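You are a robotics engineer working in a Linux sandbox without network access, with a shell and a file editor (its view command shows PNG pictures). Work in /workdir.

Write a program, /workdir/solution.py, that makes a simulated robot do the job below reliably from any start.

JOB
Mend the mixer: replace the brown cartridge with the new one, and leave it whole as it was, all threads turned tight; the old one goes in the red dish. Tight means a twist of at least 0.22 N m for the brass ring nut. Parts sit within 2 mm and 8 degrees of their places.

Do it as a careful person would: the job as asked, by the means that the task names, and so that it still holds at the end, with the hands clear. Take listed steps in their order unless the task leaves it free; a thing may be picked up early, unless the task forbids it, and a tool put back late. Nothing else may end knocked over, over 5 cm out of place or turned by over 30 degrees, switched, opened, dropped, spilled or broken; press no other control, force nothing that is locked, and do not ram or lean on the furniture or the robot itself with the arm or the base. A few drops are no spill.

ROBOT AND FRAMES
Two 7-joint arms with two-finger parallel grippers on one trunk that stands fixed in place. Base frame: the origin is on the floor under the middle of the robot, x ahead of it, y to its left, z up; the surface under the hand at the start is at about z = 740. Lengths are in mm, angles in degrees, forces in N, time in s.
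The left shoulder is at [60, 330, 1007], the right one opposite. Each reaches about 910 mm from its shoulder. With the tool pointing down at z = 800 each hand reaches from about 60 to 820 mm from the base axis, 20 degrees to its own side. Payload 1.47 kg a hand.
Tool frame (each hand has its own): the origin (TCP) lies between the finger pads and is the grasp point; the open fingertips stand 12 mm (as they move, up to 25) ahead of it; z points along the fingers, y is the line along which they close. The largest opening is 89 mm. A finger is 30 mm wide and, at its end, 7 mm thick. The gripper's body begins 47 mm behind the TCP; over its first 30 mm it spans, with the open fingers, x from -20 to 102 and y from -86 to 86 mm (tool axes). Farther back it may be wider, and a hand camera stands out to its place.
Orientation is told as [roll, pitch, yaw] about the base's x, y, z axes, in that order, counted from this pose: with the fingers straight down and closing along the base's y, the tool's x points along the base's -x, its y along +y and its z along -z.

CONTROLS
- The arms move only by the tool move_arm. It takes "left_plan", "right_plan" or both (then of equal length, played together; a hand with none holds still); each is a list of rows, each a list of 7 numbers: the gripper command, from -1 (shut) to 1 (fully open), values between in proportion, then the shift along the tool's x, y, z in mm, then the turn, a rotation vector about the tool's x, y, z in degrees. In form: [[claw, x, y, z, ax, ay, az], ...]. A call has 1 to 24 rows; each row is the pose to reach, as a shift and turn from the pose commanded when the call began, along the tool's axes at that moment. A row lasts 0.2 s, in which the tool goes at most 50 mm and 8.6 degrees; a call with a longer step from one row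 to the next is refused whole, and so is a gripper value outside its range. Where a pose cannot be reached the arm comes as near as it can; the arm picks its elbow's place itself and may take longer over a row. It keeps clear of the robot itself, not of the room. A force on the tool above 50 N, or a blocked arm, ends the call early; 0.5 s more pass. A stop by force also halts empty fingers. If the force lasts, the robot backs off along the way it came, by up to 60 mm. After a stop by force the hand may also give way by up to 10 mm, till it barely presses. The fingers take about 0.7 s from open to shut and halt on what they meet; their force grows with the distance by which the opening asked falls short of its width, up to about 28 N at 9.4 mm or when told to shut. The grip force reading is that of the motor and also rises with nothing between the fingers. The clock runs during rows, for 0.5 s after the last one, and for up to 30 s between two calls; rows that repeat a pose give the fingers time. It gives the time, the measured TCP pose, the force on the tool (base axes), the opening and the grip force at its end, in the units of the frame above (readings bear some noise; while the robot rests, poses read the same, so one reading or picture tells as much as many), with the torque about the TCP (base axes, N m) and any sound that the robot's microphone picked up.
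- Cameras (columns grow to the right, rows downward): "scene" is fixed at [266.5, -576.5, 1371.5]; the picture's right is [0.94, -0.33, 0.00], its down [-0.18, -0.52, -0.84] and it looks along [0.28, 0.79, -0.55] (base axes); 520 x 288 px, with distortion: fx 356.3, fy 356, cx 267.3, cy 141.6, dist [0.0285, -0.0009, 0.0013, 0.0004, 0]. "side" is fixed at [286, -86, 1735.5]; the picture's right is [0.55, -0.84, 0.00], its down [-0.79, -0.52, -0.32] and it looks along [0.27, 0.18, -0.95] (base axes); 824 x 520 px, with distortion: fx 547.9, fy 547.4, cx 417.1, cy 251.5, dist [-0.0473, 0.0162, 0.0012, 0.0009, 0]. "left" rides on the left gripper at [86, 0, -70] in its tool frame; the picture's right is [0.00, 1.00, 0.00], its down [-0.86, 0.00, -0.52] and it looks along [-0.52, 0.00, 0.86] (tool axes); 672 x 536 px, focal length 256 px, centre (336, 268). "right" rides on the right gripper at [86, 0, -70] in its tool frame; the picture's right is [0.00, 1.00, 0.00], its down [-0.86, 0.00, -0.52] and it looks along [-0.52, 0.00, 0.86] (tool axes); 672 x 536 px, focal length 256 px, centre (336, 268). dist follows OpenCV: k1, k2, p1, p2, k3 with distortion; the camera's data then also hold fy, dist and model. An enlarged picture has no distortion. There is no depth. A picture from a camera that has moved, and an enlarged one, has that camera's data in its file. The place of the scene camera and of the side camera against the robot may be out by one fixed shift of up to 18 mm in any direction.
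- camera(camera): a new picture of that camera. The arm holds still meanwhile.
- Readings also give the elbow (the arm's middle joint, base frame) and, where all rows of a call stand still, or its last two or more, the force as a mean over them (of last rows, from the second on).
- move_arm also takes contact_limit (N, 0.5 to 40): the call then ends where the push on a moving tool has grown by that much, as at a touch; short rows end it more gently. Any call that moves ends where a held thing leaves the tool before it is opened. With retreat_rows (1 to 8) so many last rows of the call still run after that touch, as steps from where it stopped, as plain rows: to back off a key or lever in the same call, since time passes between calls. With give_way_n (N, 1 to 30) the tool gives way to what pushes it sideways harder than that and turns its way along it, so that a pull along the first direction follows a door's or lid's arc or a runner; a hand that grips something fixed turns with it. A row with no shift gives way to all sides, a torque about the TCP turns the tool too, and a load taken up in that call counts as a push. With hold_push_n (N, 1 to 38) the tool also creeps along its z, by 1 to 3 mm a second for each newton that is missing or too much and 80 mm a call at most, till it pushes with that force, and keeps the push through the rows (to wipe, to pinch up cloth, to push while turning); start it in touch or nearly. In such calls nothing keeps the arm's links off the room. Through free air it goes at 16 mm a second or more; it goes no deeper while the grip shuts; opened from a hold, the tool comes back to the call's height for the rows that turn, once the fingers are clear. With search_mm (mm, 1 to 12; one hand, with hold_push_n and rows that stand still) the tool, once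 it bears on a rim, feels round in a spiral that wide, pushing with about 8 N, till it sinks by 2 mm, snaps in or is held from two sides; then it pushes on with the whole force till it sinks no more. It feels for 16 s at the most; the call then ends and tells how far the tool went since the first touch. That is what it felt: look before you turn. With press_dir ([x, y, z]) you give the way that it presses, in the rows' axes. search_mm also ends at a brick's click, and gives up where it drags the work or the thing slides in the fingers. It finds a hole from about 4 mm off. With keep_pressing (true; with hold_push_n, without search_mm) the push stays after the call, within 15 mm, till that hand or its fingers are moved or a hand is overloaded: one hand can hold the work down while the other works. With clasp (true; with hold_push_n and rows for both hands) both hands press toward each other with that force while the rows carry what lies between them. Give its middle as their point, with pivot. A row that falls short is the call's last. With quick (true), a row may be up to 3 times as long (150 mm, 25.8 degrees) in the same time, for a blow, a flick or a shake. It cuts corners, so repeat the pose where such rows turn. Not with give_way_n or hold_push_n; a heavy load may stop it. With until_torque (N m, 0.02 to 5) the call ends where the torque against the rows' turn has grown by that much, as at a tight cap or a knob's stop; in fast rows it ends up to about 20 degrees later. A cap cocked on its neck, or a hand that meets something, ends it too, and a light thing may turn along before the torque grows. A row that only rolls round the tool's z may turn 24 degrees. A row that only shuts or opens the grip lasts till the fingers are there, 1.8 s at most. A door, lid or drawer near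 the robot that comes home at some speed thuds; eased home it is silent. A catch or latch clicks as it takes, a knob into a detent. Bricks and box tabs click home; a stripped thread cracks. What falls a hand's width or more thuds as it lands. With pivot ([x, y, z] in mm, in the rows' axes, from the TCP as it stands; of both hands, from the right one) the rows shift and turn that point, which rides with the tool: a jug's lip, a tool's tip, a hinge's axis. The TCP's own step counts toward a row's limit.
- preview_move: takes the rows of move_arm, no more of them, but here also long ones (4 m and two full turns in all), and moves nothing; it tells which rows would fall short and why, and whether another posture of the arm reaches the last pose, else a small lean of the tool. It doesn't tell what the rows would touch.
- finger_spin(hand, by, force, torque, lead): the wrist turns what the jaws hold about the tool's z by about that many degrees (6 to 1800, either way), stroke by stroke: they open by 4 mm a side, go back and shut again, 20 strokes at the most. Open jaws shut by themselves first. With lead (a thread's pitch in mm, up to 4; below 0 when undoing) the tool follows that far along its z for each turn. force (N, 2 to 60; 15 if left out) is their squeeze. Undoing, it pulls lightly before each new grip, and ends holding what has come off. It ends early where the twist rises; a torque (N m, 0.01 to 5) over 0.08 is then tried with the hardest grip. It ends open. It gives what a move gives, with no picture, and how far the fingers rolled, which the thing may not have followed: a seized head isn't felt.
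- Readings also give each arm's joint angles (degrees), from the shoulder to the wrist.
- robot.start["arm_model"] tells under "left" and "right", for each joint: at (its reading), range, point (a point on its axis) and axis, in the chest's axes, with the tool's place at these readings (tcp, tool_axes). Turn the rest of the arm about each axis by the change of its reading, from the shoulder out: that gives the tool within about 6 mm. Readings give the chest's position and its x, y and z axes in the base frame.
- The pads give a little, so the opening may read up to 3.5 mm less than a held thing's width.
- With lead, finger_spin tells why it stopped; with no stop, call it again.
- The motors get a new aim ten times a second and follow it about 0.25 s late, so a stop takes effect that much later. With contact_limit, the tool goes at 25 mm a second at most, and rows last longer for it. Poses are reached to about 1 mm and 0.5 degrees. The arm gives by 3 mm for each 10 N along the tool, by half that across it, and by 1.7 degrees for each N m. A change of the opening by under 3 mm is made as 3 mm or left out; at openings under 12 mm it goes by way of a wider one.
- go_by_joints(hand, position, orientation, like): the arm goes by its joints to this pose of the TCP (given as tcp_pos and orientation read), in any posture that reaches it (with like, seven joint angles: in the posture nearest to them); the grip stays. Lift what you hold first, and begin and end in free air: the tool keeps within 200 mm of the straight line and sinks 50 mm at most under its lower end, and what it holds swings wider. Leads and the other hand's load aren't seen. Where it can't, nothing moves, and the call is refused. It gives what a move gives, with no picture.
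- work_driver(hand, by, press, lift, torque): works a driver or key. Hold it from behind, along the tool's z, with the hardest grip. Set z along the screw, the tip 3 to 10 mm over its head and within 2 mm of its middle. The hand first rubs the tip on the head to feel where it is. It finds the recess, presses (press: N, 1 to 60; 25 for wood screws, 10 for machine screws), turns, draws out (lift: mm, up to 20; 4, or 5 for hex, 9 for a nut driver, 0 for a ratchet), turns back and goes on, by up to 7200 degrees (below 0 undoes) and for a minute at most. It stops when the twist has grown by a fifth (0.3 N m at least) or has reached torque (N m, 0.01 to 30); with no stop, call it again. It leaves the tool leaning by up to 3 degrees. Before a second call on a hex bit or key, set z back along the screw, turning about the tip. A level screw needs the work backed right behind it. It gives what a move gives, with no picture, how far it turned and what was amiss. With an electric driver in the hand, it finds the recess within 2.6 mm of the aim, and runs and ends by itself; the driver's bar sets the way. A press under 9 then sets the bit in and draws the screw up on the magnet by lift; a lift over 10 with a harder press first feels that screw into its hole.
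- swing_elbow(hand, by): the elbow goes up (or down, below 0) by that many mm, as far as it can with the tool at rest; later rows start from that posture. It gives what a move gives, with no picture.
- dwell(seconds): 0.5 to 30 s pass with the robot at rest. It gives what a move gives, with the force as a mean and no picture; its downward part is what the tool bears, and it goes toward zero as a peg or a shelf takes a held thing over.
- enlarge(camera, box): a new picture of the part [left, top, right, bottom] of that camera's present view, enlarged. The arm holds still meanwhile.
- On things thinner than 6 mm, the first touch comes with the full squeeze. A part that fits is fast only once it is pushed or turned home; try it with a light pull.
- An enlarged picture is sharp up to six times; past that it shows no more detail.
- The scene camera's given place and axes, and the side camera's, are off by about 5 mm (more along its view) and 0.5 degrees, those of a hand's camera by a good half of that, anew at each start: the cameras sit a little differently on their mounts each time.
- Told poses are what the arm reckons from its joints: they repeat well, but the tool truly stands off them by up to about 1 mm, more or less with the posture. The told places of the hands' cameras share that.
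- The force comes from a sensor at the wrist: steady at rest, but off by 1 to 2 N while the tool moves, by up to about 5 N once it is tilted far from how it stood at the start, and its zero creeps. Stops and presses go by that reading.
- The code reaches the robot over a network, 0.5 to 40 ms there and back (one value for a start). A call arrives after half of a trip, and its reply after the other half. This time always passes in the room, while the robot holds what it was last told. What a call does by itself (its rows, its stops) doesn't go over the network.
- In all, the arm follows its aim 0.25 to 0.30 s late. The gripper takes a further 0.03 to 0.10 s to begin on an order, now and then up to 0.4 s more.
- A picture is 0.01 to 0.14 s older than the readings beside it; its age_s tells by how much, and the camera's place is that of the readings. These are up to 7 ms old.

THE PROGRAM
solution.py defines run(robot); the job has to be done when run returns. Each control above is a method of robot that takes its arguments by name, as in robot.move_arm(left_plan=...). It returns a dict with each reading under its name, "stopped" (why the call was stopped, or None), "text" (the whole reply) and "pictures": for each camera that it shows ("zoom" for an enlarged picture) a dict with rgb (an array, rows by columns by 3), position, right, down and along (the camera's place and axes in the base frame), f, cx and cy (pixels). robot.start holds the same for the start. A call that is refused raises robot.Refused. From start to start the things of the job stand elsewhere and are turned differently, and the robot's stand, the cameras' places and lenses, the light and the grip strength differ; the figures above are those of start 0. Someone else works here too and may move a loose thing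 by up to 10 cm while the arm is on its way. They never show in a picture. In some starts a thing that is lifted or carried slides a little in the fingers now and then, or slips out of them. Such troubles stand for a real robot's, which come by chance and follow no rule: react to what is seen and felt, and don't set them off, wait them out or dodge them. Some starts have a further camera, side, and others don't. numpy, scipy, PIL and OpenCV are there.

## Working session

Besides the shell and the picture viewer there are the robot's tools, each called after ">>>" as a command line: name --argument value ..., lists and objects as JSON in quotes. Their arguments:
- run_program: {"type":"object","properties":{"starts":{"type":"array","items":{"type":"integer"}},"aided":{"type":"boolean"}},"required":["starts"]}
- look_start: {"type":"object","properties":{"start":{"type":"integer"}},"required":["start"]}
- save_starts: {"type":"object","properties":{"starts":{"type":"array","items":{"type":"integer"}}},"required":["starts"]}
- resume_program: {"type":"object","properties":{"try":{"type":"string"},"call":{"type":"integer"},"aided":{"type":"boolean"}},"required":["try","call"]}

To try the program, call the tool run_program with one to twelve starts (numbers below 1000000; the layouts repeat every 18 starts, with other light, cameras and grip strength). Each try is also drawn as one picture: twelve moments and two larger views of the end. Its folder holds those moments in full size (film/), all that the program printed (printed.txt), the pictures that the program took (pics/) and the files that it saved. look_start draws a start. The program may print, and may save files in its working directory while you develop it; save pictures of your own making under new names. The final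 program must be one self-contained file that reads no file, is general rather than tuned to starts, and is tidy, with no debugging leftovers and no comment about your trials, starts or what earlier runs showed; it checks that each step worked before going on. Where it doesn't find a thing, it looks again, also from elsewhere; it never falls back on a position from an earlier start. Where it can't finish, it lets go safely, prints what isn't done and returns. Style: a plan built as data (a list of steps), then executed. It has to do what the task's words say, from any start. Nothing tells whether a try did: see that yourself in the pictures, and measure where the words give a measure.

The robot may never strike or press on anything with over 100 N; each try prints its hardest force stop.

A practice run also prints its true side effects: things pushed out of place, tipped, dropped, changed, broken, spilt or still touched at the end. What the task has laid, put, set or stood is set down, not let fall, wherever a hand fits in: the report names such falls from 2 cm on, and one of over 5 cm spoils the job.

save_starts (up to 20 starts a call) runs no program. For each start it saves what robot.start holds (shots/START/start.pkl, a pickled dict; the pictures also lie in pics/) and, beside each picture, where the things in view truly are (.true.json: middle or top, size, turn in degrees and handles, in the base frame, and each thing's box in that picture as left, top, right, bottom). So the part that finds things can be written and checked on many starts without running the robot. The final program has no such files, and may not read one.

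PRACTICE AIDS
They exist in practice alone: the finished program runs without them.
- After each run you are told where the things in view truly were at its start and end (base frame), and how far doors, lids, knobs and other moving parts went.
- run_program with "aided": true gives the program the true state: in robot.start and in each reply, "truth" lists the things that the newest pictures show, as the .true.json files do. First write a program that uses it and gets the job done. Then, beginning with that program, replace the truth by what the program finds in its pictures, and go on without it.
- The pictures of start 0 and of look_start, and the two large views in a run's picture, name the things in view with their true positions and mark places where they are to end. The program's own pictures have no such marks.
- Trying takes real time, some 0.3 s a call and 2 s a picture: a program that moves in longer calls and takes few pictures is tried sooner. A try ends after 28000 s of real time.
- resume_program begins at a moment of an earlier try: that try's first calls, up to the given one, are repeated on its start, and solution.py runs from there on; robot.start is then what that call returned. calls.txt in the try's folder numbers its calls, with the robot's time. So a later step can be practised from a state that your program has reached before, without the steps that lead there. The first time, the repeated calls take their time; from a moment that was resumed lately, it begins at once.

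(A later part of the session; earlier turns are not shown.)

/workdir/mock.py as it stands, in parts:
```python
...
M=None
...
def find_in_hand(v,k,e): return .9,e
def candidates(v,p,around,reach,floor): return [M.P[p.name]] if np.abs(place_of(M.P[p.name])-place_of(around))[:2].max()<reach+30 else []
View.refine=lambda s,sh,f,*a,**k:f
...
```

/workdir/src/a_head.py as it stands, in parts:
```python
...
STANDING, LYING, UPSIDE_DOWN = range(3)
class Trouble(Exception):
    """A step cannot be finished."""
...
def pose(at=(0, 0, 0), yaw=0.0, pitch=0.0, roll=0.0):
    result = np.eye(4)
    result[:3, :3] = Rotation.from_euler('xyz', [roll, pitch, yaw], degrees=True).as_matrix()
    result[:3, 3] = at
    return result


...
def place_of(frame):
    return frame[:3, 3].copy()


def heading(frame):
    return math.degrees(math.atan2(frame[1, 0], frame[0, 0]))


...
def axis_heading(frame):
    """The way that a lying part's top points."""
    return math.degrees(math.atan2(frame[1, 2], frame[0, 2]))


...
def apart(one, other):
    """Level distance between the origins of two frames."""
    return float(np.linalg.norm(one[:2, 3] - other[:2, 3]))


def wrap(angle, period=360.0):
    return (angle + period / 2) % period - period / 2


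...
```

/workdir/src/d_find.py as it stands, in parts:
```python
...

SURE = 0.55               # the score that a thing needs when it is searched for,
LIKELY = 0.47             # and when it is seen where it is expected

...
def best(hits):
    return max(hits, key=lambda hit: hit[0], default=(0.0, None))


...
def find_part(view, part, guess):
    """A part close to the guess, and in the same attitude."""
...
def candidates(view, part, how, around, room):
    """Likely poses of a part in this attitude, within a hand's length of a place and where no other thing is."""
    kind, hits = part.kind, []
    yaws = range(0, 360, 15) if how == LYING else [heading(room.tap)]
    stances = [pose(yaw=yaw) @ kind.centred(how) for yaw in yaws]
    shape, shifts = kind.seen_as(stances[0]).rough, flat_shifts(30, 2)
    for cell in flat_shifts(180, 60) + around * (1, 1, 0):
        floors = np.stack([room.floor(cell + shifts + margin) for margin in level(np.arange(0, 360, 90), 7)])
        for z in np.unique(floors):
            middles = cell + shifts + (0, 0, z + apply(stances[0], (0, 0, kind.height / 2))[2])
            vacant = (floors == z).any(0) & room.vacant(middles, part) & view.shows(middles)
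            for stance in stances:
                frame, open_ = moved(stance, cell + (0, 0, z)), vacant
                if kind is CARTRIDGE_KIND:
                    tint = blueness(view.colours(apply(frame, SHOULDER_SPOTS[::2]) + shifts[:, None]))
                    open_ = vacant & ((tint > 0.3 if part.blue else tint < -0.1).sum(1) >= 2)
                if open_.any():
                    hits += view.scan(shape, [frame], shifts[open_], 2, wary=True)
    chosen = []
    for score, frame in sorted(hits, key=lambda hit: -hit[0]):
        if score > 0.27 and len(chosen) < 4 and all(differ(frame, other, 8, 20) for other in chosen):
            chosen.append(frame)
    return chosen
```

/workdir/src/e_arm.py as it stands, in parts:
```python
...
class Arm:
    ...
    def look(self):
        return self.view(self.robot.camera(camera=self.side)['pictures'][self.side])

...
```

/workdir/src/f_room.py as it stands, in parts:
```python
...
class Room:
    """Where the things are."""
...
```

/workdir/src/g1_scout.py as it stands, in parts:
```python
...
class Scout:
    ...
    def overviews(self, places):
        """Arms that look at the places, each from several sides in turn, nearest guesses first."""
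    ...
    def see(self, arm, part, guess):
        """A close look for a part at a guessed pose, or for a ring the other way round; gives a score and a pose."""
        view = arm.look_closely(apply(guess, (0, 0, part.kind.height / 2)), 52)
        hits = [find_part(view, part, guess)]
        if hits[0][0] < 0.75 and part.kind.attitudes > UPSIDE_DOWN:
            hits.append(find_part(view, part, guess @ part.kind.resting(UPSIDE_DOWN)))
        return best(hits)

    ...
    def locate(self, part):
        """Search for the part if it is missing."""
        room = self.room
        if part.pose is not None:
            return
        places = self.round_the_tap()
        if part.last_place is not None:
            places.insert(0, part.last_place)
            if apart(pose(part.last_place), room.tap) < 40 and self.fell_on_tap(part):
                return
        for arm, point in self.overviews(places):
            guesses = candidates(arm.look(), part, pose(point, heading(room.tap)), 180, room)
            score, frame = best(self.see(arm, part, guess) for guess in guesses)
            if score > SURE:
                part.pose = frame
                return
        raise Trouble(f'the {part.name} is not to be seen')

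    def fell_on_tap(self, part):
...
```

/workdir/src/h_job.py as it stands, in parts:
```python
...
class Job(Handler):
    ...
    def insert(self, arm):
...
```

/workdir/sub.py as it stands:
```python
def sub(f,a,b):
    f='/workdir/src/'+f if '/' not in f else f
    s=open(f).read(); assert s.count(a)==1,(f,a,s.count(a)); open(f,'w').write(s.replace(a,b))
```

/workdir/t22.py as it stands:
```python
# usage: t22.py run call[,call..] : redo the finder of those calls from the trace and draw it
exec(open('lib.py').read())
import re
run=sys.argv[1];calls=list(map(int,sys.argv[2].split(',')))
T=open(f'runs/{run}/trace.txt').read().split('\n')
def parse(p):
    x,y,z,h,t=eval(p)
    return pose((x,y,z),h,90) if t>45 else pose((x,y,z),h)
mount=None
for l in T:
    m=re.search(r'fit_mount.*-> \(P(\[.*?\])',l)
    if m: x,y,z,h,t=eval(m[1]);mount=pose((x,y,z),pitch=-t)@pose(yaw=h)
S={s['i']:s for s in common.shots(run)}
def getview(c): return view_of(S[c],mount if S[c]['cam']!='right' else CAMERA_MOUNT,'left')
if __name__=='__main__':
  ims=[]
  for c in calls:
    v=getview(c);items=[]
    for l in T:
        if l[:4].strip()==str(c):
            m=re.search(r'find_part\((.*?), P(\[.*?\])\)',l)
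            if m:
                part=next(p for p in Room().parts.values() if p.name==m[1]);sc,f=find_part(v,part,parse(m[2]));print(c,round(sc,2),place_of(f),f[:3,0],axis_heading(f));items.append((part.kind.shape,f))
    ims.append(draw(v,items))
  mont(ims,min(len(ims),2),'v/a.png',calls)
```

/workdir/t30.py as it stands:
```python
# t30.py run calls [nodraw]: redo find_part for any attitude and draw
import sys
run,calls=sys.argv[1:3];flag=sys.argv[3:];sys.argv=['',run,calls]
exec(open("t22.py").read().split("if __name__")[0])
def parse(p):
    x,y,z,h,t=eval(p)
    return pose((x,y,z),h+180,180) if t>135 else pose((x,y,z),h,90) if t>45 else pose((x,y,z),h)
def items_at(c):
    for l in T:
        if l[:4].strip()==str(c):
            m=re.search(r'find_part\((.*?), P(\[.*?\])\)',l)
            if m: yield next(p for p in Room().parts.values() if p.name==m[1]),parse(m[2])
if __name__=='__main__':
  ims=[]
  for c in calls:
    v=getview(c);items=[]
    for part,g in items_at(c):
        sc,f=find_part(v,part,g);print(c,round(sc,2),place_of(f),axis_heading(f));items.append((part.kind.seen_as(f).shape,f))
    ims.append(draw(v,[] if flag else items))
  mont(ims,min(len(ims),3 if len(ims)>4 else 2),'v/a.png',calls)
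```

View /workdir/v/a.png

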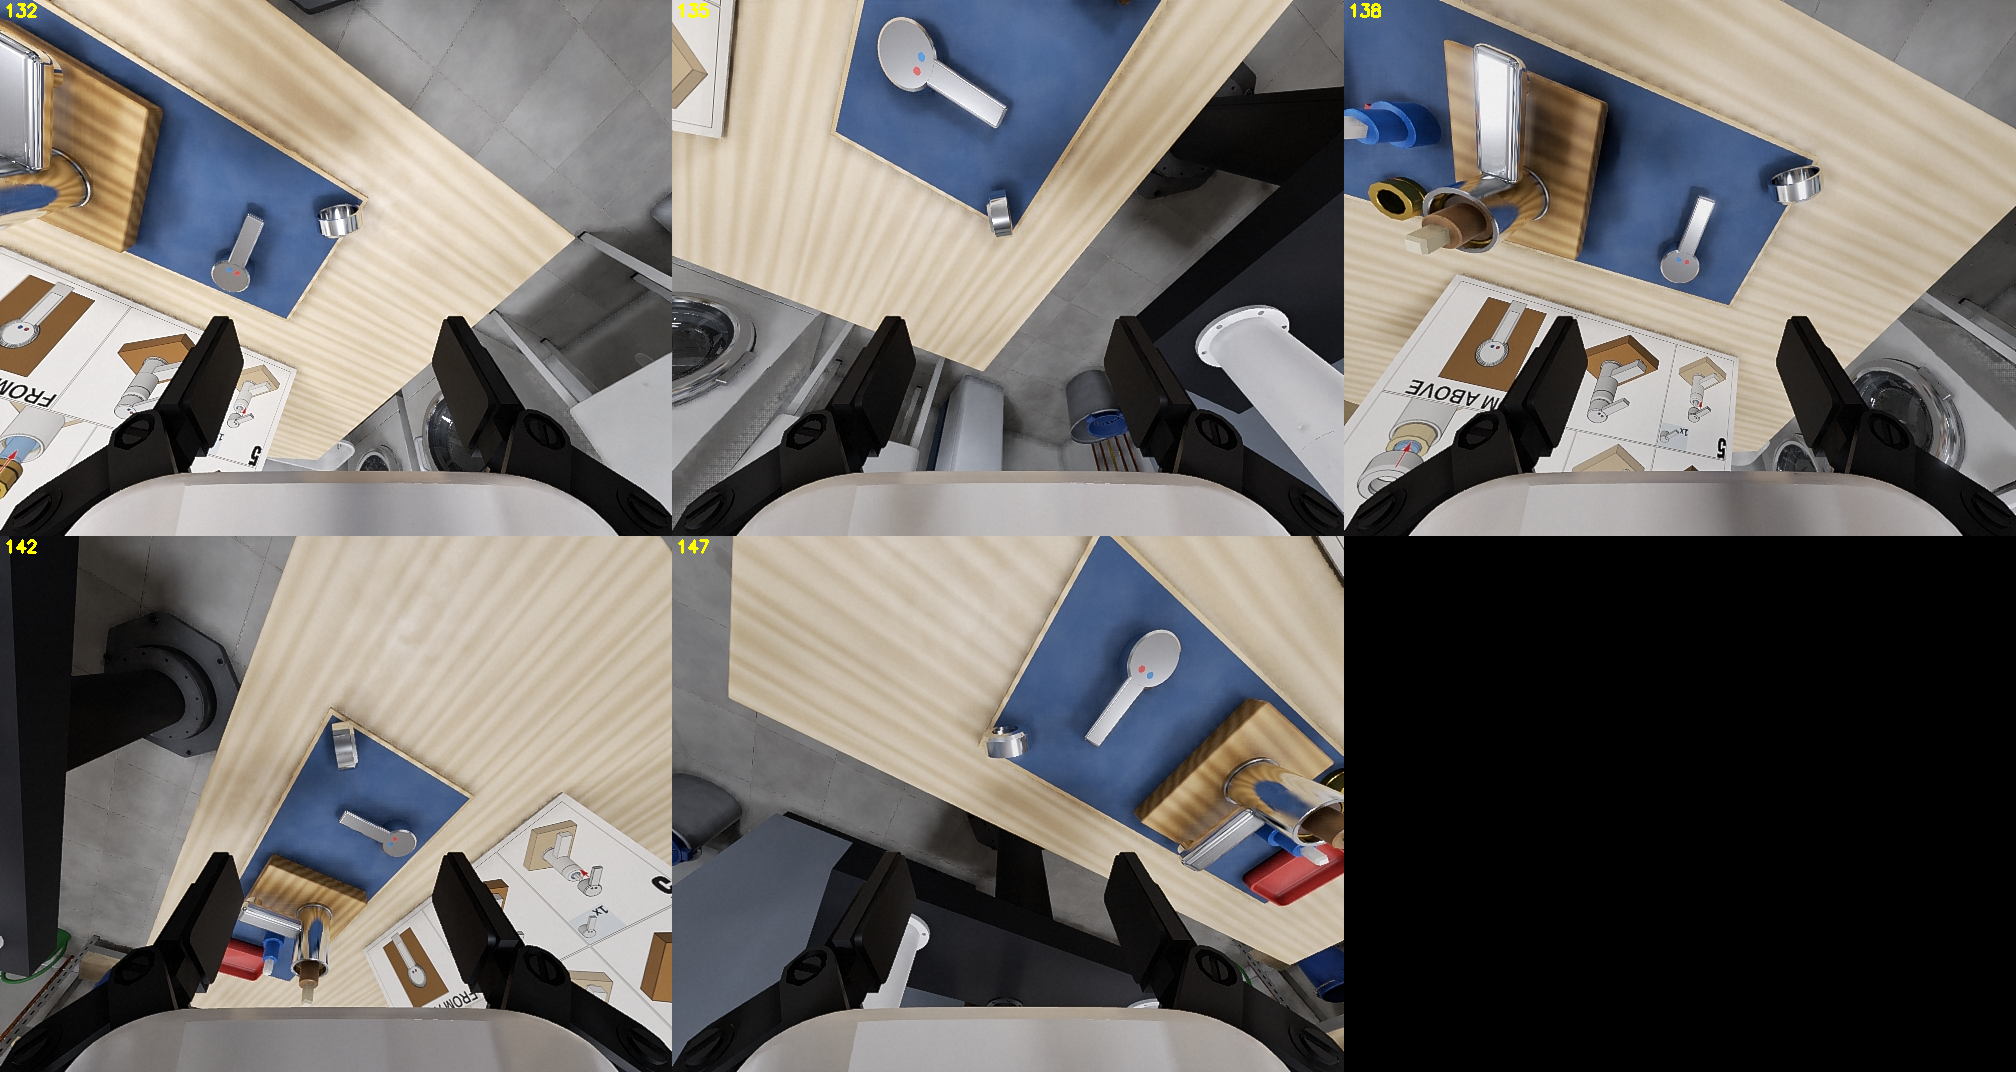

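```bash
cd /workdir; cat > /tmp/e4.py <<'EOF'
import sys,re; sys.path.insert(0,'/workdir')
from sub import sub
sub('d_find.py','if score > 0.27 and len(chosen) < 4 and','if score > 0.22 and len(chosen) < 5 and')
sub('d_find.py','''SURE = 0.55               # the score that a thing needs when it is searched for,
''','''CERTAIN = 0.72            # the score that leaves no doubt,
SURE = 0.55               # the score that a thing needs when it is searched for,
''')
sub('g1_scout.py','hits[0][0] < 0.75 and','hits[0][0] < CERTAIN and')
sub('g1_scout.py','''            guesses = candidates(arm.look(), part, pose(point, heading(room.tap)), 180, room)
            score, frame = best(self.see(arm, part, guess) for guess in guesses)
            if score > SURE:
                part.pose = frame
                return
        raise Trouble(f'the {part.name} is not to be seen')
''','''            score, frame = self.search(arm, part, point)
            if SURE < score <= CERTAIN:
                looks = itertools.islice(self.overviews([place_of(frame) + (70, 0, 0), place_of(frame)]), 3)
                hits = [self.see(other, part, frame) for other, _ in looks]
                score, frame = best(hits) if hits and np.mean([hit[0] for hit in hits]) > LIKELY else (0, None)
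            if score > SURE:
                part.pose = frame
                return
        raise Trouble(f'the {part.name} is not to be seen')

    def search(self, arm, part, point):
        """The best match for the part round the point that the arm looks at."""
        view, hits = arm.look(), []
        for how in (STANDING, LYING)[:part.kind.attitudes]:
            for guess in candidates(view, part, how, point, self.room):
                hits.append(self.see(arm, part, guess))
                if hits[-1][0] > CERTAIN:
                    return hits[-1]
        return best(hits)
''')
sub('/workdir/mock.py','''def candidates(v,p,around,reach,floor): return [M.P[p.name]] if np.abs(place_of(M.P[p.name])-place_of(around))[:2].max()<reach+30 else []''','''def candidates(v,p,how,around,room): return [M.P[p.name]] if np.abs(place_of(M.P[p.name])-around)[:2].max()<210 else []''')
EOF
python /tmp/e4.py; ./build.sh dev; python mock.py 0 4 17 8 3 12 & python fuzz2.py "range(12,22)"; wait; grep -h "find_part(new cartridge, P.*90.[0-9]\])" runs/01[246]*/trace.txt | wc -l
```

```text
1812 solution.py
The mixer is mended and the old cartridge is in the dish.
0 t 404 cpu 8 picks 6 []
12 st 11 [627.  40.] ('dome', 2, [16.0, 129.0], '', np.float64(749.0)) t 509 cpu 20 picks 9 [] OK 
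The mixer is mended and the old cartridge is in the dish.
4 t 476 cpu 20 picks 8 []
13 st 15 [677. 140.] ('ring nut', 1, [117.0, -41.0], 1, np.float64(740.0)) t 476 cpu 16 picks 7 [] OK 
The mixer is mended and the old cartridge is in the dish.
17 t 493 cpu 18 picks 8 []
14 st 2 [577.  90.] ('dome', 2, [-86.0, 103.0], '', np.float64(749.0)) t 469 cpu 13 picks 8 [] OK 
The mixer is mended and the old cartridge is in the dish.
8 t 469 cpu 12 picks 8 []
15 st 15 [677. 140.] ('ring nut', 2, [37.0, -84.0], '', np.float64(749.0)) t 510 cpu 13 picks 7 [] OK 
The mixer is mended and the old cartridge is in the dish.
3 t 462 cpu 7 picks 7 []
The mixer is mended and the old cartridge is in the dish.
12 t 504 cpu 8 picks 8 []
16 st 10 [627. 190.] ('dome', 1, [154.0, 21.0], -53, np.float64(740.0)) t 469 cpu 10 picks 8 [] OK 
17 st 13 [627.  90.] ('ring nut', 2, [62.0, 99.0], '', np.float64(749.0)) t 490 cpu 12 picks 7 [] OK 
18 st 15 [677. 140.] ('dome', 2, [131.0, -86.0], '', np.float64(740.0)) t 509 cpu 12 picks 10 [] OK 
19 st 10 [627. 190.] ('ring nut', 2, [8.0, -105.0], '', np.float64(749.0)) t 457 cpu 8 picks 6 [] OK 
20 st 15 [677. 140.] ('dome', 1, [52.0, -138.0], 2, np.float64(749.0)) t 490 cpu 9 picks 9 [] OK 
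21 st 5 [527.  40.] ('ring nut', 2, [-106.0, -83.0], '', np.float64(749.0)) t 452 cpu 7 picks 6 [] OK 
106
```

```bash
cd /workdir; cat > t33.py <<'EOF'
# redo all lying-cartridge close looks with the round model
import sys
RUNS=sys.argv[1:]
for r in RUNS:
    sys.argv=['',r,'0']
    exec(open('t30.py').read().rsplit("if __name__",1)[0])
    out=[]
    for l in T:
        m=re.search(r'(\d+) .*find_part\((.*? cartridge), P(\[.*?\])\) -> \((.*?), P(\[.*?\])',l)
        if m and eval(m[3])[4]>45:
            part=next(p for p in Room().parts.values() if p.name==m[2]);sc,f=find_part(getview(int(m[1])),part,parse(m[3]));o=parse(m[5])
            out.append('%s>%.2f(%.1f,%.1f)'%(m[4],sc,apart(f,o),wrap(axis_heading(f)-axis_heading(o))))
    print(r,*out,flush=True)
EOF
python t33.py 016_start35 016_start40 016_start24 > /tmp/o1 & python t33.py 014_start26 012_start17 014_start22 > /tmp/o2; wait; cat /tmp/o1 /tmp/o2
```

```text
016_start35 0.55>0.47(0.9,1.5) 0.67>0.66(1.2,0.1) 0.36>0.31(1.1,-0.2) 0.62>0.54(0.5,-0.1) 0.68>0.63(0.9,-0.1) 0.63>0.59(0.9,-0.1) 0.67>0.63(0.5,-0.1) 0.68>0.61(0.4,-0.0) 0.23>0.24(2.7,0.6) 0.28>0.28(1.5,-0.2) 0.24>0.34(4.7,3.9) 0.36>0.32(1.1,-0.3)
016_start40 0.81>0.82(1.0,0.0) 0.68>0.59(0.4,-0.1) 0.70>0.67(0.2,-0.1) 0.73>0.64(0.4,-0.3) 0.73>0.65(0.6,-0.1) 0.78>0.71(0.5,-0.2)
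016_start24 0.21>0.22(1.2,-2.1) 0.70>0.69(0.7,-0.5) 0.70>0.63(0.3,-0.1) 0.79>0.71(0.3,0.1) 0.67>0.62(2.0,0.0) 0.31>0.34(2.1,-4.0) 0.68>0.63(1.9,0.0) 0.48>0.51(0.5,-0.0) 0.69>0.00(16.5,-15.3) 0.75>0.00(15.2,-15.0)
014_start26 0.82>0.84(0.8,-0.0) 0.26>0.28(0.6,-0.9) 0.79>0.77(0.4,-0.0) 0.84>0.86(0.4,0.0) 0.71>0.69(0.4,0.0) 0.75>0.65(0.5,0.2) 0.77>0.69(0.4,0.1)
012_start17 0.60>0.50(1.5,-1.1) 0.76>0.71(0.3,-0.0) 0.30>0.33(0.3,0.2) 0.67>0.63(0.3,-0.0) 0.53>0.66(0.2,-0.9) 0.80>0.73(0.5,0.2) 0.60>0.54(1.2,1.5) 0.30>0.34(1.2,2.0) 0.54>0.65(0.2,-1.1) 0.81>0.76(0.5,0.2) 0.61>0.50(1.4,-0.6) 0.29>0.34(1.2,2.4) 0.55>0.64(0.2,-1.1) 0.79>0.72(0.5,0.2) 0.60>0.52(1.3,1.6) 0.30>0.34(1.5,2.6) 0.66>0.63(0.2,-0.0) 0.52>0.66(0.4,-1.3) 0.82>0.75(0.6,0.3) 0.62>0.54(0.3,0.5) 0.28>0.34(1.3,3.1) 0.67>0.63(0.3,-0.0) 0.54>0.66(0.4,-1.3) 0.80>0.73(0.5,0.3) 0.60>0.53(1.3,1.5) 0.30>0.34(1.1,2.3) 0.54>0.63(0.2,-1.1) 0.81>0.74(0.6,0.2) 0.61>0.54(0.3,0.6) 0.29>0.34(1.2,2.7) 0.68>0.65(0.2,0.0) 0.55>0.66(0.4,-1.2) 0.77>0.70(0.6,0.2) 0.59>0.54(1.3,1.5) 0.28>0.34(0.6,0.6) 0.55>0.64(0.2,-1.1) 0.81>0.75(0.5,0.3) 0.61>0.54(1.2,1.4) 0.32>0.34(0.6,0.6) 0.55>0.64(0.2,-1.0) 0.53>0.66(0.3,-1.0) 0.80>0.74(0.5,0.2) 0.61>0.54(0.3,0.5) 0.29>0.34(0.7,0.5) 0.66>0.64(0.2,0.1) 0.54>0.66(0.3,-0.9) 0.81>0.75(0.6,0.3) 0.60>0.54(1.3,1.5) 0.16>0.34(2.1,0.9) 0.65>0.61(0.3,0.1) 0.65>0.66(0.2,0.0) 0.71>0.67(0.2,-0.2) 0.81>0.81(0.3,-0.0) 0.76>0.79(0.1,0.2)
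014_start22 0.70>0.66(0.7,0.0)
```

```bash
cd /workdir; ls; wc -l src/*; cat build.sh; ls runs | tail -30
```

```text
ax.pkl
base.py
build.sh
cal010.pkl
common.py
dev_tumble.py
devlog.py
fuzz.py
fuzz2.py
lib.py
mock.py
mont.py
mounts.pkl
pics
runs
shots
showlog.py
solution.py
src
src_016
start0
sub.py
t1.py
t10.py
t11.py
t12.py
t13.py
t14.py
t15.py
t16.py
t17.py
t18.py
t19.py
t2.py
t20.py
t21.py
t22.py
t23.py
t24.py
t25.py
t26.py
t27.py
t28.py
t3.py
t30.py
t32.py
t33.py
t4.py
t5.py
t6.py
t7.py
t8.py
t9.py
t_cal.py
v
  133 src/a_head.py
  161 src/b_shapes.py
  160 src/c_vision.py
  173 src/d_find.py
  199 src/e_arm.py
  122 src/f_room.py
  254 src/g1_scout.py
  338 src/g2_hand.py
  203 src/h_job.py
 1743 total
#!/bin/sh
# build.sh [dev]
cat src/[a-h]*_*.py > solution.py
[ "$1" = dev ] && cat devlog.py >> solution.py
python -m pyflakes solution.py 2>/dev/null; wc -l solution.py
010_start9
011_start0
012_start0
012_start17
012_start4
012_start8
013_start8
014_start19
014_start22
014_start26
014_start32
015_start20
015_start21
015_start22
015_start24
015_start33
015_start37
016_start23
016_start24
016_start25
016_start27
016_start28
016_start29
016_start30
016_start31
016_start34
016_start35
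016_start40
017_start0
017_start25
```

```bash
cd /workdir; cat src/a_head.py src/b_shapes.py src/c_vision.py
```

```text
"""Mend the mixer tap: take it apart, swap the cartridge and build it up again.

The hand cameras find every part by matching a small edge model of it, on the table as well
as between the fingers.  The job is the list of steps in PLAN, at the end of this file.
Lengths are in mm, angles in degrees, forces in N; a pose is a 4 x 4 matrix.
"""
import copy
import itertools
import math
from dataclasses import dataclass, replace

import cv2
import numpy as np
from scipy.optimize import least_squares
from scipy.spatial.transform import Rotation

TABLE = 740.0
BOARD = TABLE + 9
DISH_FLOOR = BOARD + 4
BLOCK_TOP = BOARD + 26
RIM = BOARD + 108
THREAD_PITCH = 1.5
MAX_OPENING = 89.0
STANDING, LYING, UPSIDE_DOWN = range(3)


class Trouble(Exception):
    """A step cannot be finished."""


# ---------------------------------------------------------------- geometry

def pose(at=(0, 0, 0), yaw=0.0, pitch=0.0, roll=0.0):
    result = np.eye(4)
    result[:3, :3] = Rotation.from_euler('xyz', [roll, pitch, yaw], degrees=True).as_matrix()
    result[:3, 3] = at
    return result


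def tool_pose(at, yaw=0.0, pitch=0.0, roll=0.0):
    """The pose of a hand; with all angles zero its fingers point straight down."""
    return pose(at, yaw, pitch, roll) @ np.diag([-1.0, 1.0, -1.0, 1.0])


def tool_angles(tool):
    """Yaw, pitch and roll of a hand."""
    upright = tool[:3, :3] @ np.diag([-1.0, 1.0, -1.0])
    return Rotation.from_matrix(upright).as_euler('xyz', degrees=True)[::-1]


def moved(frame, shift=(0, 0, 0), turn=(0, 0, 0)):
    """The frame shifted, and turned about its own origin, along the outer axes."""
    result = frame.copy()
    result[:3, :3] = Rotation.from_rotvec(turn, degrees=True).as_matrix() @ frame[:3, :3]
    result[:3, 3] += shift
    return result


def apply(frame, points):
    return np.asarray(points, float) @ frame[:3, :3].T + frame[:3, 3]


def inverse(frame):
    return np.linalg.inv(frame)


def place_of(frame):
    return frame[:3, 3].copy()


def heading(frame):
    return math.degrees(math.atan2(frame[1, 0], frame[0, 0]))


def tilt(frame):
    return math.degrees(math.acos(np.clip(frame[2, 2], -1, 1)))


def attitude(frame):
    """By how many quarter turns a part is tipped over: STANDING, LYING or UPSIDE_DOWN."""
    return round(tilt(frame) / 90)


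def axis_heading(frame):
    """The way that a lying part's top points."""
    return math.degrees(math.atan2(frame[1, 2], frame[0, 2]))


def raised(frame, height):
    result = frame.copy()
    result[..., 2, 3] += height
    return result


def turn_between(one, other):
    """The rotation vector that turns one frame into the other, along the outer axes."""
    return Rotation.from_matrix(other[:3, :3] @ one[:3, :3].T).as_rotvec(degrees=True)


def differ(one, other, shift, turn):
    return (np.linalg.norm(place_of(other) - place_of(one)) > shift
            or np.linalg.norm(turn_between(one, other)) > turn)


def straight(start, goal, step=40.0, turn=8.0):
    """Poses from start to goal, at most step and turn apart."""
    shift, rotation = place_of(goal) - place_of(start), turn_between(start, goal)
    count = math.ceil(max(np.linalg.norm(shift) / step, np.linalg.norm(rotation) / turn, 1))
    return [moved(start, shift * k / count, rotation * k / count) for k in range(1, count + 1)]


def apart(one, other):
    """Level distance between the origins of two frames."""
    return float(np.linalg.norm(one[:2, 3] - other[:2, 3]))


def wrap(angle, period=360.0):
    return (angle + period / 2) % period - period / 2


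def span(half, step):
    return np.arange(-round(half / step), round(half / step) + 1) * step


def grid(*axes):
    return np.stack(np.meshgrid(*axes, indexing='ij'), -1).reshape(-1, len(axes)).astype(float)


def level(angle, radius=1.0):
    angle = np.radians(angle)
    return np.stack([np.cos(angle), np.sin(angle), 0 * angle], -1) * radius


# ---------------------------------------------------------------- models of the things
# A model's origin is the middle of its foot; x points along its handle, key or spout.

def ring(radius, z, corners=48, at=(0, 0)):
    return polygon(level(np.arange(corners) * 360 / corners, radius) + [*at, z])


def polygon(points):
    return list(zip(points, np.roll(points, -1, axis=0)))


def rectangle(x0, x1, half_width, z):
    return polygon([(x0, -half_width, z), (x1, -half_width, z), (x1, half_width, z), (x0, half_width, z)])


def mirrored(start, end):
    return [(start, end), (np.multiply(start, (1, -1, 1)), np.multiply(end, (1, -1, 1)))]


@dataclass
class Shape:
    """Edges to look for, and the solids that may hide them."""
    edges: list
    walls: list = ()      # (radius, z0, z1): round walls, seen by their outline
    tubes: list = ()      # (inner radius, outer radius, z0, z1)
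    boxes: list = ()      # (lowest corner, highest corner)

    def outline(self, eye, spacing):
        """Points on the edges that show from eye, and the edges' directions there."""
        segments = list(self.edges)
        bearing = math.degrees(math.atan2(eye[1], eye[0]))
        for radius, z0, z1 in self.walls:
            graze = math.degrees(math.acos(min(1.0, radius / math.hypot(*eye[:2]))))
            for foot in level(bearing + np.array([-graze, graze]), radius):
                segments.append((foot + (0, 0, z0), foot + (0, 0, z1)))
        start, end = np.array(segments, float).transpose(1, 0, 2)
        length = np.linalg.norm(end - start, axis=1)
        marks = np.arange(spacing / 2, length.sum(), spacing)
        index = np.searchsorted(np.cumsum(length), marks)
        along = (end - start)[index] / length[index, None]
        points = end[index] - along * (np.cumsum(length)[index] - marks)[:, None]
        shown = self.shows(points, eye)
        return points[shown], along[shown]

    def shows(self, points, eye):
        ray = (eye - points) / np.linalg.norm(eye - points, axis=1, keepdims=True)
        probe = points[:, None] + ray[:, None] * np.geomspace(1, 90, 40)[:, None]
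        radius, z = np.hypot(probe[..., 0], probe[..., 1]), probe[..., 2]
        hidden = np.zeros(z.shape, bool)
        for inner, outer, z0, z1 in self.tubes:
            hidden |= (radius >= inner) & (radius < outer - 0.3) & (z > z0) & (z < z1 - 0.2)
        for low, high in self.boxes:
            hidden |= ((probe > np.add(low, 0.2)) & (probe < np.subtract(high, 0.2))).all(-1)
        return ~hidden.any(1)


def cartridge(edges, walls=(), boxes=()):
    rings = ring(17.5, 0.5) + ring(17.5, 28.9) + ring(12, 30) + ring(12, 54.9) + ring(11.1, 56)
    return Shape(rings + edges, [(17.5, 1, 29), (12, 30, 55), *walls], [(0, 17.5, 0, 29.3), (0, 12, 0, 55.3)],
                 [((-5, -5, 55), (5, 5, 74)), *boxes])


DOTS = np.array([(10, -5, 26.2), (10, 5, 26.2)])      # the lever's red dot and its blue dot
KEY_SPOTS = np.array([(17.8, -2, 30), (17.8, 2, 30), (19, 0, 8), (19, 0, 16), (19, 0, 24)])
SHOULDER_SPOTS = level(np.arange(0, 360, 45), 14.5) + (0, 0, 30)
BODY_SPOTS = np.vstack([SHOULDER_SPOTS, SHOULDER_SPOTS * (0.75, 0.75, 0.5)])
NECK_SPOTS = level(np.arange(0, 360, 45), 9.2) + (0, 0, 56)
STEM_EDGES = (rectangle(-5, 5, 5, 56) + rectangle(-3.9, 3.9, 3.9, 76)
              + [((x, y, 56), (x, y, 72)) for x in (-5, 5) for y in (-5, 5)])
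KEY_EDGES = mirrored((19, 4, 1), (19, 4, 29)) + [((16.2, -4, 30), (16.2, 4, 30))]

DOT_RINGS = Shape(ring(2.8, DOTS[0, 2], 12, DOTS[0, :2]) + ring(2.8, DOTS[1, 2], 12, DOTS[1, :2]))
HUB = Shape(ring(20.5, 26) + ring(22.5, 24), tubes=[(0, 22.5, 0, 24), (0, 20.5, 0, 26)])
LEVER = Shape(HUB.edges + DOT_RINGS.edges + mirrored((24, 10, 22.8), (82, 10, 22.8)),
              tubes=HUB.tubes, boxes=[((18, -8, 15), (84, 8, 25))])
DOME = Shape(ring(13.4, 20) + ring(22, 19.7) + ring(24.5, 16), tubes=[(14, 24.5, 0, 16), (14, 22, 0, 19.7)])
FALLEN_DOME = Shape(DOME.edges + ring(24.5, 0) + ring(21.4, 0) + ring(13.4, 17.5), [(24.5, 0, 16)],
                    [(21.7, 24.5, 0.2, 16), (19.5, 24.5, 5, 16), (18, 23, 14, 18), (13.8, 22, 17.7, 19.7)])
NUT = Shape(ring(12.7, 22.3, 12) + ring(19.9, 22.6, 12) + ring(20.2, 7.6),
            tubes=[(13.4, 19.2, 8, 22), (13.4, 20.2, 0, 7.6)])
ROUND_NUT = Shape(ring(12.4, 22.3) + ring(19.5, 22.6))
FALLEN_NUT = Shape(ROUND_NUT.edges + ring(20, 7.8) + ring(20.1, 0) + ring(14.5, 0) + ring(12.4, 1.2),
                   [(20.1, 0, 7.6), (19.5, 8, 22)], [(14.8, 20.1, 0.2, 7.8), (13, 19.3, 1.4, 22.3)])
CARTRIDGE = cartridge(STEM_EDGES + KEY_EDGES, boxes=[((16, -4, 0), (19, 4, 30))])
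ROUND_CARTRIDGE = cartridge([], walls=[(5.8, 57, 75)])
STEM = Shape(STEM_EDGES, boxes=CARTRIDGE.boxes)
MOUTH = Shape(ring(20.6, -0.4) + ring(24.5, -0.5))
NECK = Shape(ring(12, 54.9) + ring(11.1, 56) + STEM_EDGES, [(12, 38, 55)], CARTRIDGE.tubes, CARTRIDGE.boxes)
BLOCK = Shape(rectangle(-60, 100, 60, -82.6), tubes=[(0, 26, -80, 20)], boxes=[((0, -14, -60), (115, 14, -15))])
DISH = Shape(rectangle(-54, 54, 44, 21))
BOARD_TOP = Shape(rectangle(-100, 100, 265, 0))


@dataclass(eq=False)
class Kind:
    """What is known of a kind of part."""
    shape: Shape
    rough: Shape          # the same all round, for the first search
    fallen: Shape         # the same all round, for when it does not stand
    attitudes: int        # in how many of the attitudes it is looked for
    radius: float         # its axis' height when it lies
    bulk: list            # (x0, x1, radius, z0, z1): the room that it takes
    period: float         # the turn after which it looks alike; 0 if it is round
    spins: range          # turns of the hand about it at which the jaws can take it
    width: float          # the opening that the jaws read when they hold it
    tips: float           # the fingertips' height over its foot when it is held,
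    lowest: float         # and the least height of their corners
    seat: float           # its foot's height over the tap's rim when it is home,
    rest: float           # when it has been put on but not yet made fast,
    gate: float           # just before it enters the close fit,
    clear: float          # and when it is lifted clear of the tap
    pull: float           # the force that may be used to lift it off

    @property
    def height(self):
        return max(block[4] for block in self.bulk)

    def resting(self, how):
        """Its pose over its footing in this attitude."""
        return pose((0, 0, (0, self.radius, self.height)[how]), pitch=90 * how)

    def centred(self, how):
        """Its pose in this attitude with its middle over the origin."""
        return pose((-self.height / 2 * (how == LYING), 0, 0)) @ self.resting(how)

    def footing(self, frame):
        """A level frame on the floor under the part; x runs along the part if it lies."""
        how = attitude(frame)
        yaw = (heading(frame), axis_heading(frame), heading(frame) + 180)[how]
        return pose(place_of(frame) - place_of(self.resting(how)), yaw)

    def seen_as(self, frame):
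        """The kind as it is recognised in this pose: its turn is told only while it stands."""
        if attitude(frame) == STANDING:
            return self
        return replace(self, shape=self.fallen, rough=self.fallen, period=0)


LEVER_KIND = Kind(LEVER, HUB, HUB, 1, 22.5, [(0, 0, 22.5, 0, 26), (25, 75, 11, 14, 26)],
                  period=360, spins=range(-30, 31, 15), width=44.8, tips=4.5, lowest=2.5,
                  seat=21, rest=22, gate=36, clear=44, pull=16)
DOME_KIND = Kind(DOME, DOME, FALLEN_DOME, 3, 24.5, [(0, 0, 24.5, 0, 20)],
                 period=0, spins=range(-180, 180, 15), width=47.2, tips=5, lowest=2.5,
                 seat=0, rest=1, gate=19, clear=44, pull=16)
NUT_KIND = Kind(NUT, ROUND_NUT, FALLEN_NUT, 3, 20, [(0, 0, 20.5, 0, 23)],
                period=30, spins=range(-180, 180, 30), width=38.6, tips=7, lowest=2.5,
                seat=-8, rest=-3.5, gate=21, clear=44, pull=7)
CARTRIDGE_KIND = Kind(CARTRIDGE, ROUND_CARTRIDGE, ROUND_CARTRIDGE, 2, 17.5, [(0, 0, 19, 0, 30), (0, 0, 12, 30, 76)],
                      period=360, spins=range(-180, 180, 15), width=24, tips=41, lowest=32,
                      seat=-38, rest=-38, gate=-6, clear=7, pull=9)


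@dataclass(eq=False)
class Part:
    name: str
    kind: Kind
    blue: bool = False
    pose: np.ndarray = None           # none while it is carried or missing
    last_place: np.ndarray = None     # where to look first when it is missing


# ---------------------------------------------------------------- seeing

CAMERA_MOUNT = pose((86, 0, -70), pitch=-31.16) @ pose(yaw=90)


def hand_boxes(opening):
    """The palm, the fingers and their links as boxes in the tool frame."""
    half, tip = opening / 2, fingertip(opening)
    boxes = [((-25, -90, -90), (28, 90, -45))]
    for side in (-1, 1):
        for depth, back, front in ((8, 16, -1), (12, 38, 16), (20, 52, 37), (32, 62, 48), (45, 70, 58)):
            y0, y1 = sorted((side * half, side * (half + depth)))
            boxes.append(((-16, y0, tip - back), (16, y1, tip - front)))
    return boxes


def fingertip(opening):
    """How far the fingertips stand ahead of the TCP."""
    return float(np.interp(opening, [24, 40, 56, 70, 89], [25.4, 24.4, 22.2, 18.9, 12.6]))


class View:
    """A hand camera's picture with the camera's pose."""

    def __init__(self, picture, tool, mount, opening):
        self.rgb = np.asarray(picture['rgb'], np.float32)
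        self.focal = picture['f']
        self.centre = np.array([picture['cx'], picture['cy']])
        self.size = np.array(self.rgb.shape[1::-1])
        self.tool, self.mount, self.opening = tool, mount, opening
        self.fields = {}

    @property
    def camera(self):
        return self.tool @ self.mount

    def masked(self, kept):
        """The same view, faded to plain grey where kept goes from 1 to 0."""
        other = copy.copy(self)
        other.rgb, other.fields = (120 + (self.rgb - 120) * kept[..., None]).astype(np.float32), {}
        return other

    def project(self, points):
        local = apply(inverse(self.camera), points)
        return self.centre + self.focal * local[..., :2] / np.maximum(local[..., 2:], 1.0)

    def on_plane(self, pixels, z):
        rays = np.insert((np.asarray(pixels) - self.centre) / self.focal, 2, 1, axis=-1) @ self.camera[:3, :3].T
        eye = place_of(self.camera)
        return eye + rays * ((z - eye[2]) / np.minimum(rays[..., 2:], -1e-3))

    def scale(self, point):
        """Pixels for each mm at this point."""
        return self.focal / max(30.0, apply(inverse(self.camera), point)[2])

    def shows(self, points):
        """Whether the points are in the picture and not behind the hand."""
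        pixels = self.project(points)
        free = ((pixels > 1) & (pixels < self.size - 2)).all(-1)
        eye = place_of(self.mount)
        ray = apply(inverse(self.tool), points) - eye + 1e-9
        for corners in hand_boxes(self.opening):
            low, high = ((np.array(corner) - eye) / ray for corner in corners)
            free &= np.minimum(low, high).max(-1) > np.minimum(np.maximum(low, high).min(-1), 1)
        return free

    def sample(self, pixels, image=None):
        count = pixels.size // 2
        sheet = np.zeros((count // 1000 + 1, 1000, 2), np.float32)
        sheet.reshape(-1, 2)[:count] = pixels.reshape(-1, 2)
        values = cv2.remap(self.rgb if image is None else image, sheet, None, cv2.INTER_LINEAR)
        return values.reshape(sheet.size // 2, -1)[:count].reshape(pixels.shape[:-1] + (-1,))

    def colours(self, points):
        return self.sample(self.project(points))

    def edge_field(self, blur):
        """Edge direction at each pixel as (cos, sin) of its double angle, short where it is weak."""
        blur = round(max(blur, 0.7), 1)
        if blur not in self.fields:
            image = cv2.GaussianBlur(np.log(self.rgb + 25), (0, 0), blur)
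            gx, gy = (cv2.Sobel(image, -1, *order, scale=blur / 8) for order in ((1, 0), (0, 1)))
            xx, yy, xy = (gx * gx).sum(2), (gy * gy).sum(2), (gx * gy).sum(2)
            self.fields[blur] = np.dstack([xx - yy, 2 * xy]) / (xx + yy + 0.04 ** 2)[..., None]
        return self.fields[blur]

    def edge_points(self, shape, frame, spacing):
        """A shape's visible edge points in the room, with the edges' normals in the picture."""
        points, along = shape.outline(apply(inverse(frame), place_of(self.camera)), spacing)
        points, ahead = apply(frame, points), apply(frame, points + 0.1 * along)
        tangent = self.project(ahead) - self.project(points)
        normal = tangent[:, ::-1] * (1, -1) / (np.linalg.norm(tangent, axis=1, keepdims=True) + 1e-9)
        return points, normal

    def scores(self, shape, frame, shifts, step, wary=False):
        """How well the shape's edges are met (1 at best) for each shift; wary gives no credit for mere stripes."""
        scale = self.scale(place_of(frame))
        points, normal = self.edge_points(shape, frame, max(1.5, 2 / scale, step))
        shown = self.shows(points) | (np.abs(shifts).max() > 15)
        count = max(shown.sum(), 0.7 * len(shown), 1)
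        if not shown.any():
            return np.zeros(len(shifts))
        points, (nx, ny) = points[shown], normal[shown].T
        found = self.sample(self.project(points + shifts[:, None]), self.edge_field(0.6 * step * scale))
        wanted = np.c_[nx * nx - ny * ny, 2 * nx * ny]
        return np.tensordot(found, wanted - wary * wanted.mean(0)) / count

    def score(self, shape, frame):
        return float(self.scores(shape, frame, np.zeros((1, 3)), 0.6)[0])

    def scan(self, shape, frames, shifts, step, wary=False):
        """The best shift of each frame, as (score, frame), best first."""
        found = []
        for frame in frames:
            scores = self.scores(shape, frame, shifts, step, wary)
            found.append((float(scores.max()), moved(frame, shifts[scores.argmax()])))
        return sorted(found, key=lambda hit: -hit[0])

    def refine(self, shape, frame, slack, axes=np.eye(3), reaches=(2, 1.4, 1, 0.7, 0.5, 0.5)):
        """Pull the shape onto the picture's edges; slack holds three shifts and three turns along axes."""
        image = np.log(self.rgb + 25)
        scale = self.scale(place_of(frame))
        change = np.zeros(6)

        def changed(by):
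            return moved(frame, axes @ by[:3], axes @ by[3:])

        for reach in reaches:
            now = changed(change)
            points, normal = self.edge_points(shape, now, max(0.7, 1.5 / scale))
            shown = self.shows(points)
            if shown.sum() < 12:
                break
            points, normal = points[shown], normal[shown]
            pixels = self.project(points)
            reach = max(reach * scale, 1.5)
            offsets = np.linspace(-1.5, 1.5, 25) * reach
            soft = cv2.GaussianBlur(image, (0, 0), max(0.6, reach / 5))
            profile = self.sample(pixels[:, None] + normal[:, None] * offsets[:, None], soft)
            slope = np.linalg.norm(np.gradient(profile, axis=1), axis=2)
            peak = (slope >= np.roll(slope, 1, 1)) & (slope >= np.roll(slope, -1, 1))
            peak[:, [0, -1]] = False
            merit = peak * np.sqrt(slope) * np.exp(-0.5 * (offsets / reach) ** 2)
            best, rows = merit.argmax(1).clip(1, 23), np.arange(len(points))
            before, top, after = (slope[rows, best + k] for k in (-1, 0, 1))
            fraction = (0.5 * (after - before) / np.maximum(2 * top - before - after, 1e-9)).clip(-0.5, 0.5)
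            miss = (offsets[best] + fraction * reach / 8) / scale
            weight = peak.any(1) * top ** 2 / (top ** 2 + 0.015 ** 2)
            local = apply(inverse(now), points)
            jacobian = np.stack([((self.project(apply(changed(change + 0.01 * unit), local)) - pixels)
                                  * normal).sum(1) / 0.01 / scale for unit in np.eye(6)], 1)
            stiffness, step = np.diag(np.asarray(slack, float) ** -2), np.zeros(6)
            for _ in range(5):
                trust = weight / (1 + ((miss - jacobian @ step) / (0.35 * reach / scale)) ** 2) / 0.7 ** 2
                step = np.linalg.solve(jacobian.T * trust @ jacobian + stiffness,
                                       jacobian.T * trust @ miss - stiffness @ change)
            change = change + step
        return changed(change)
```

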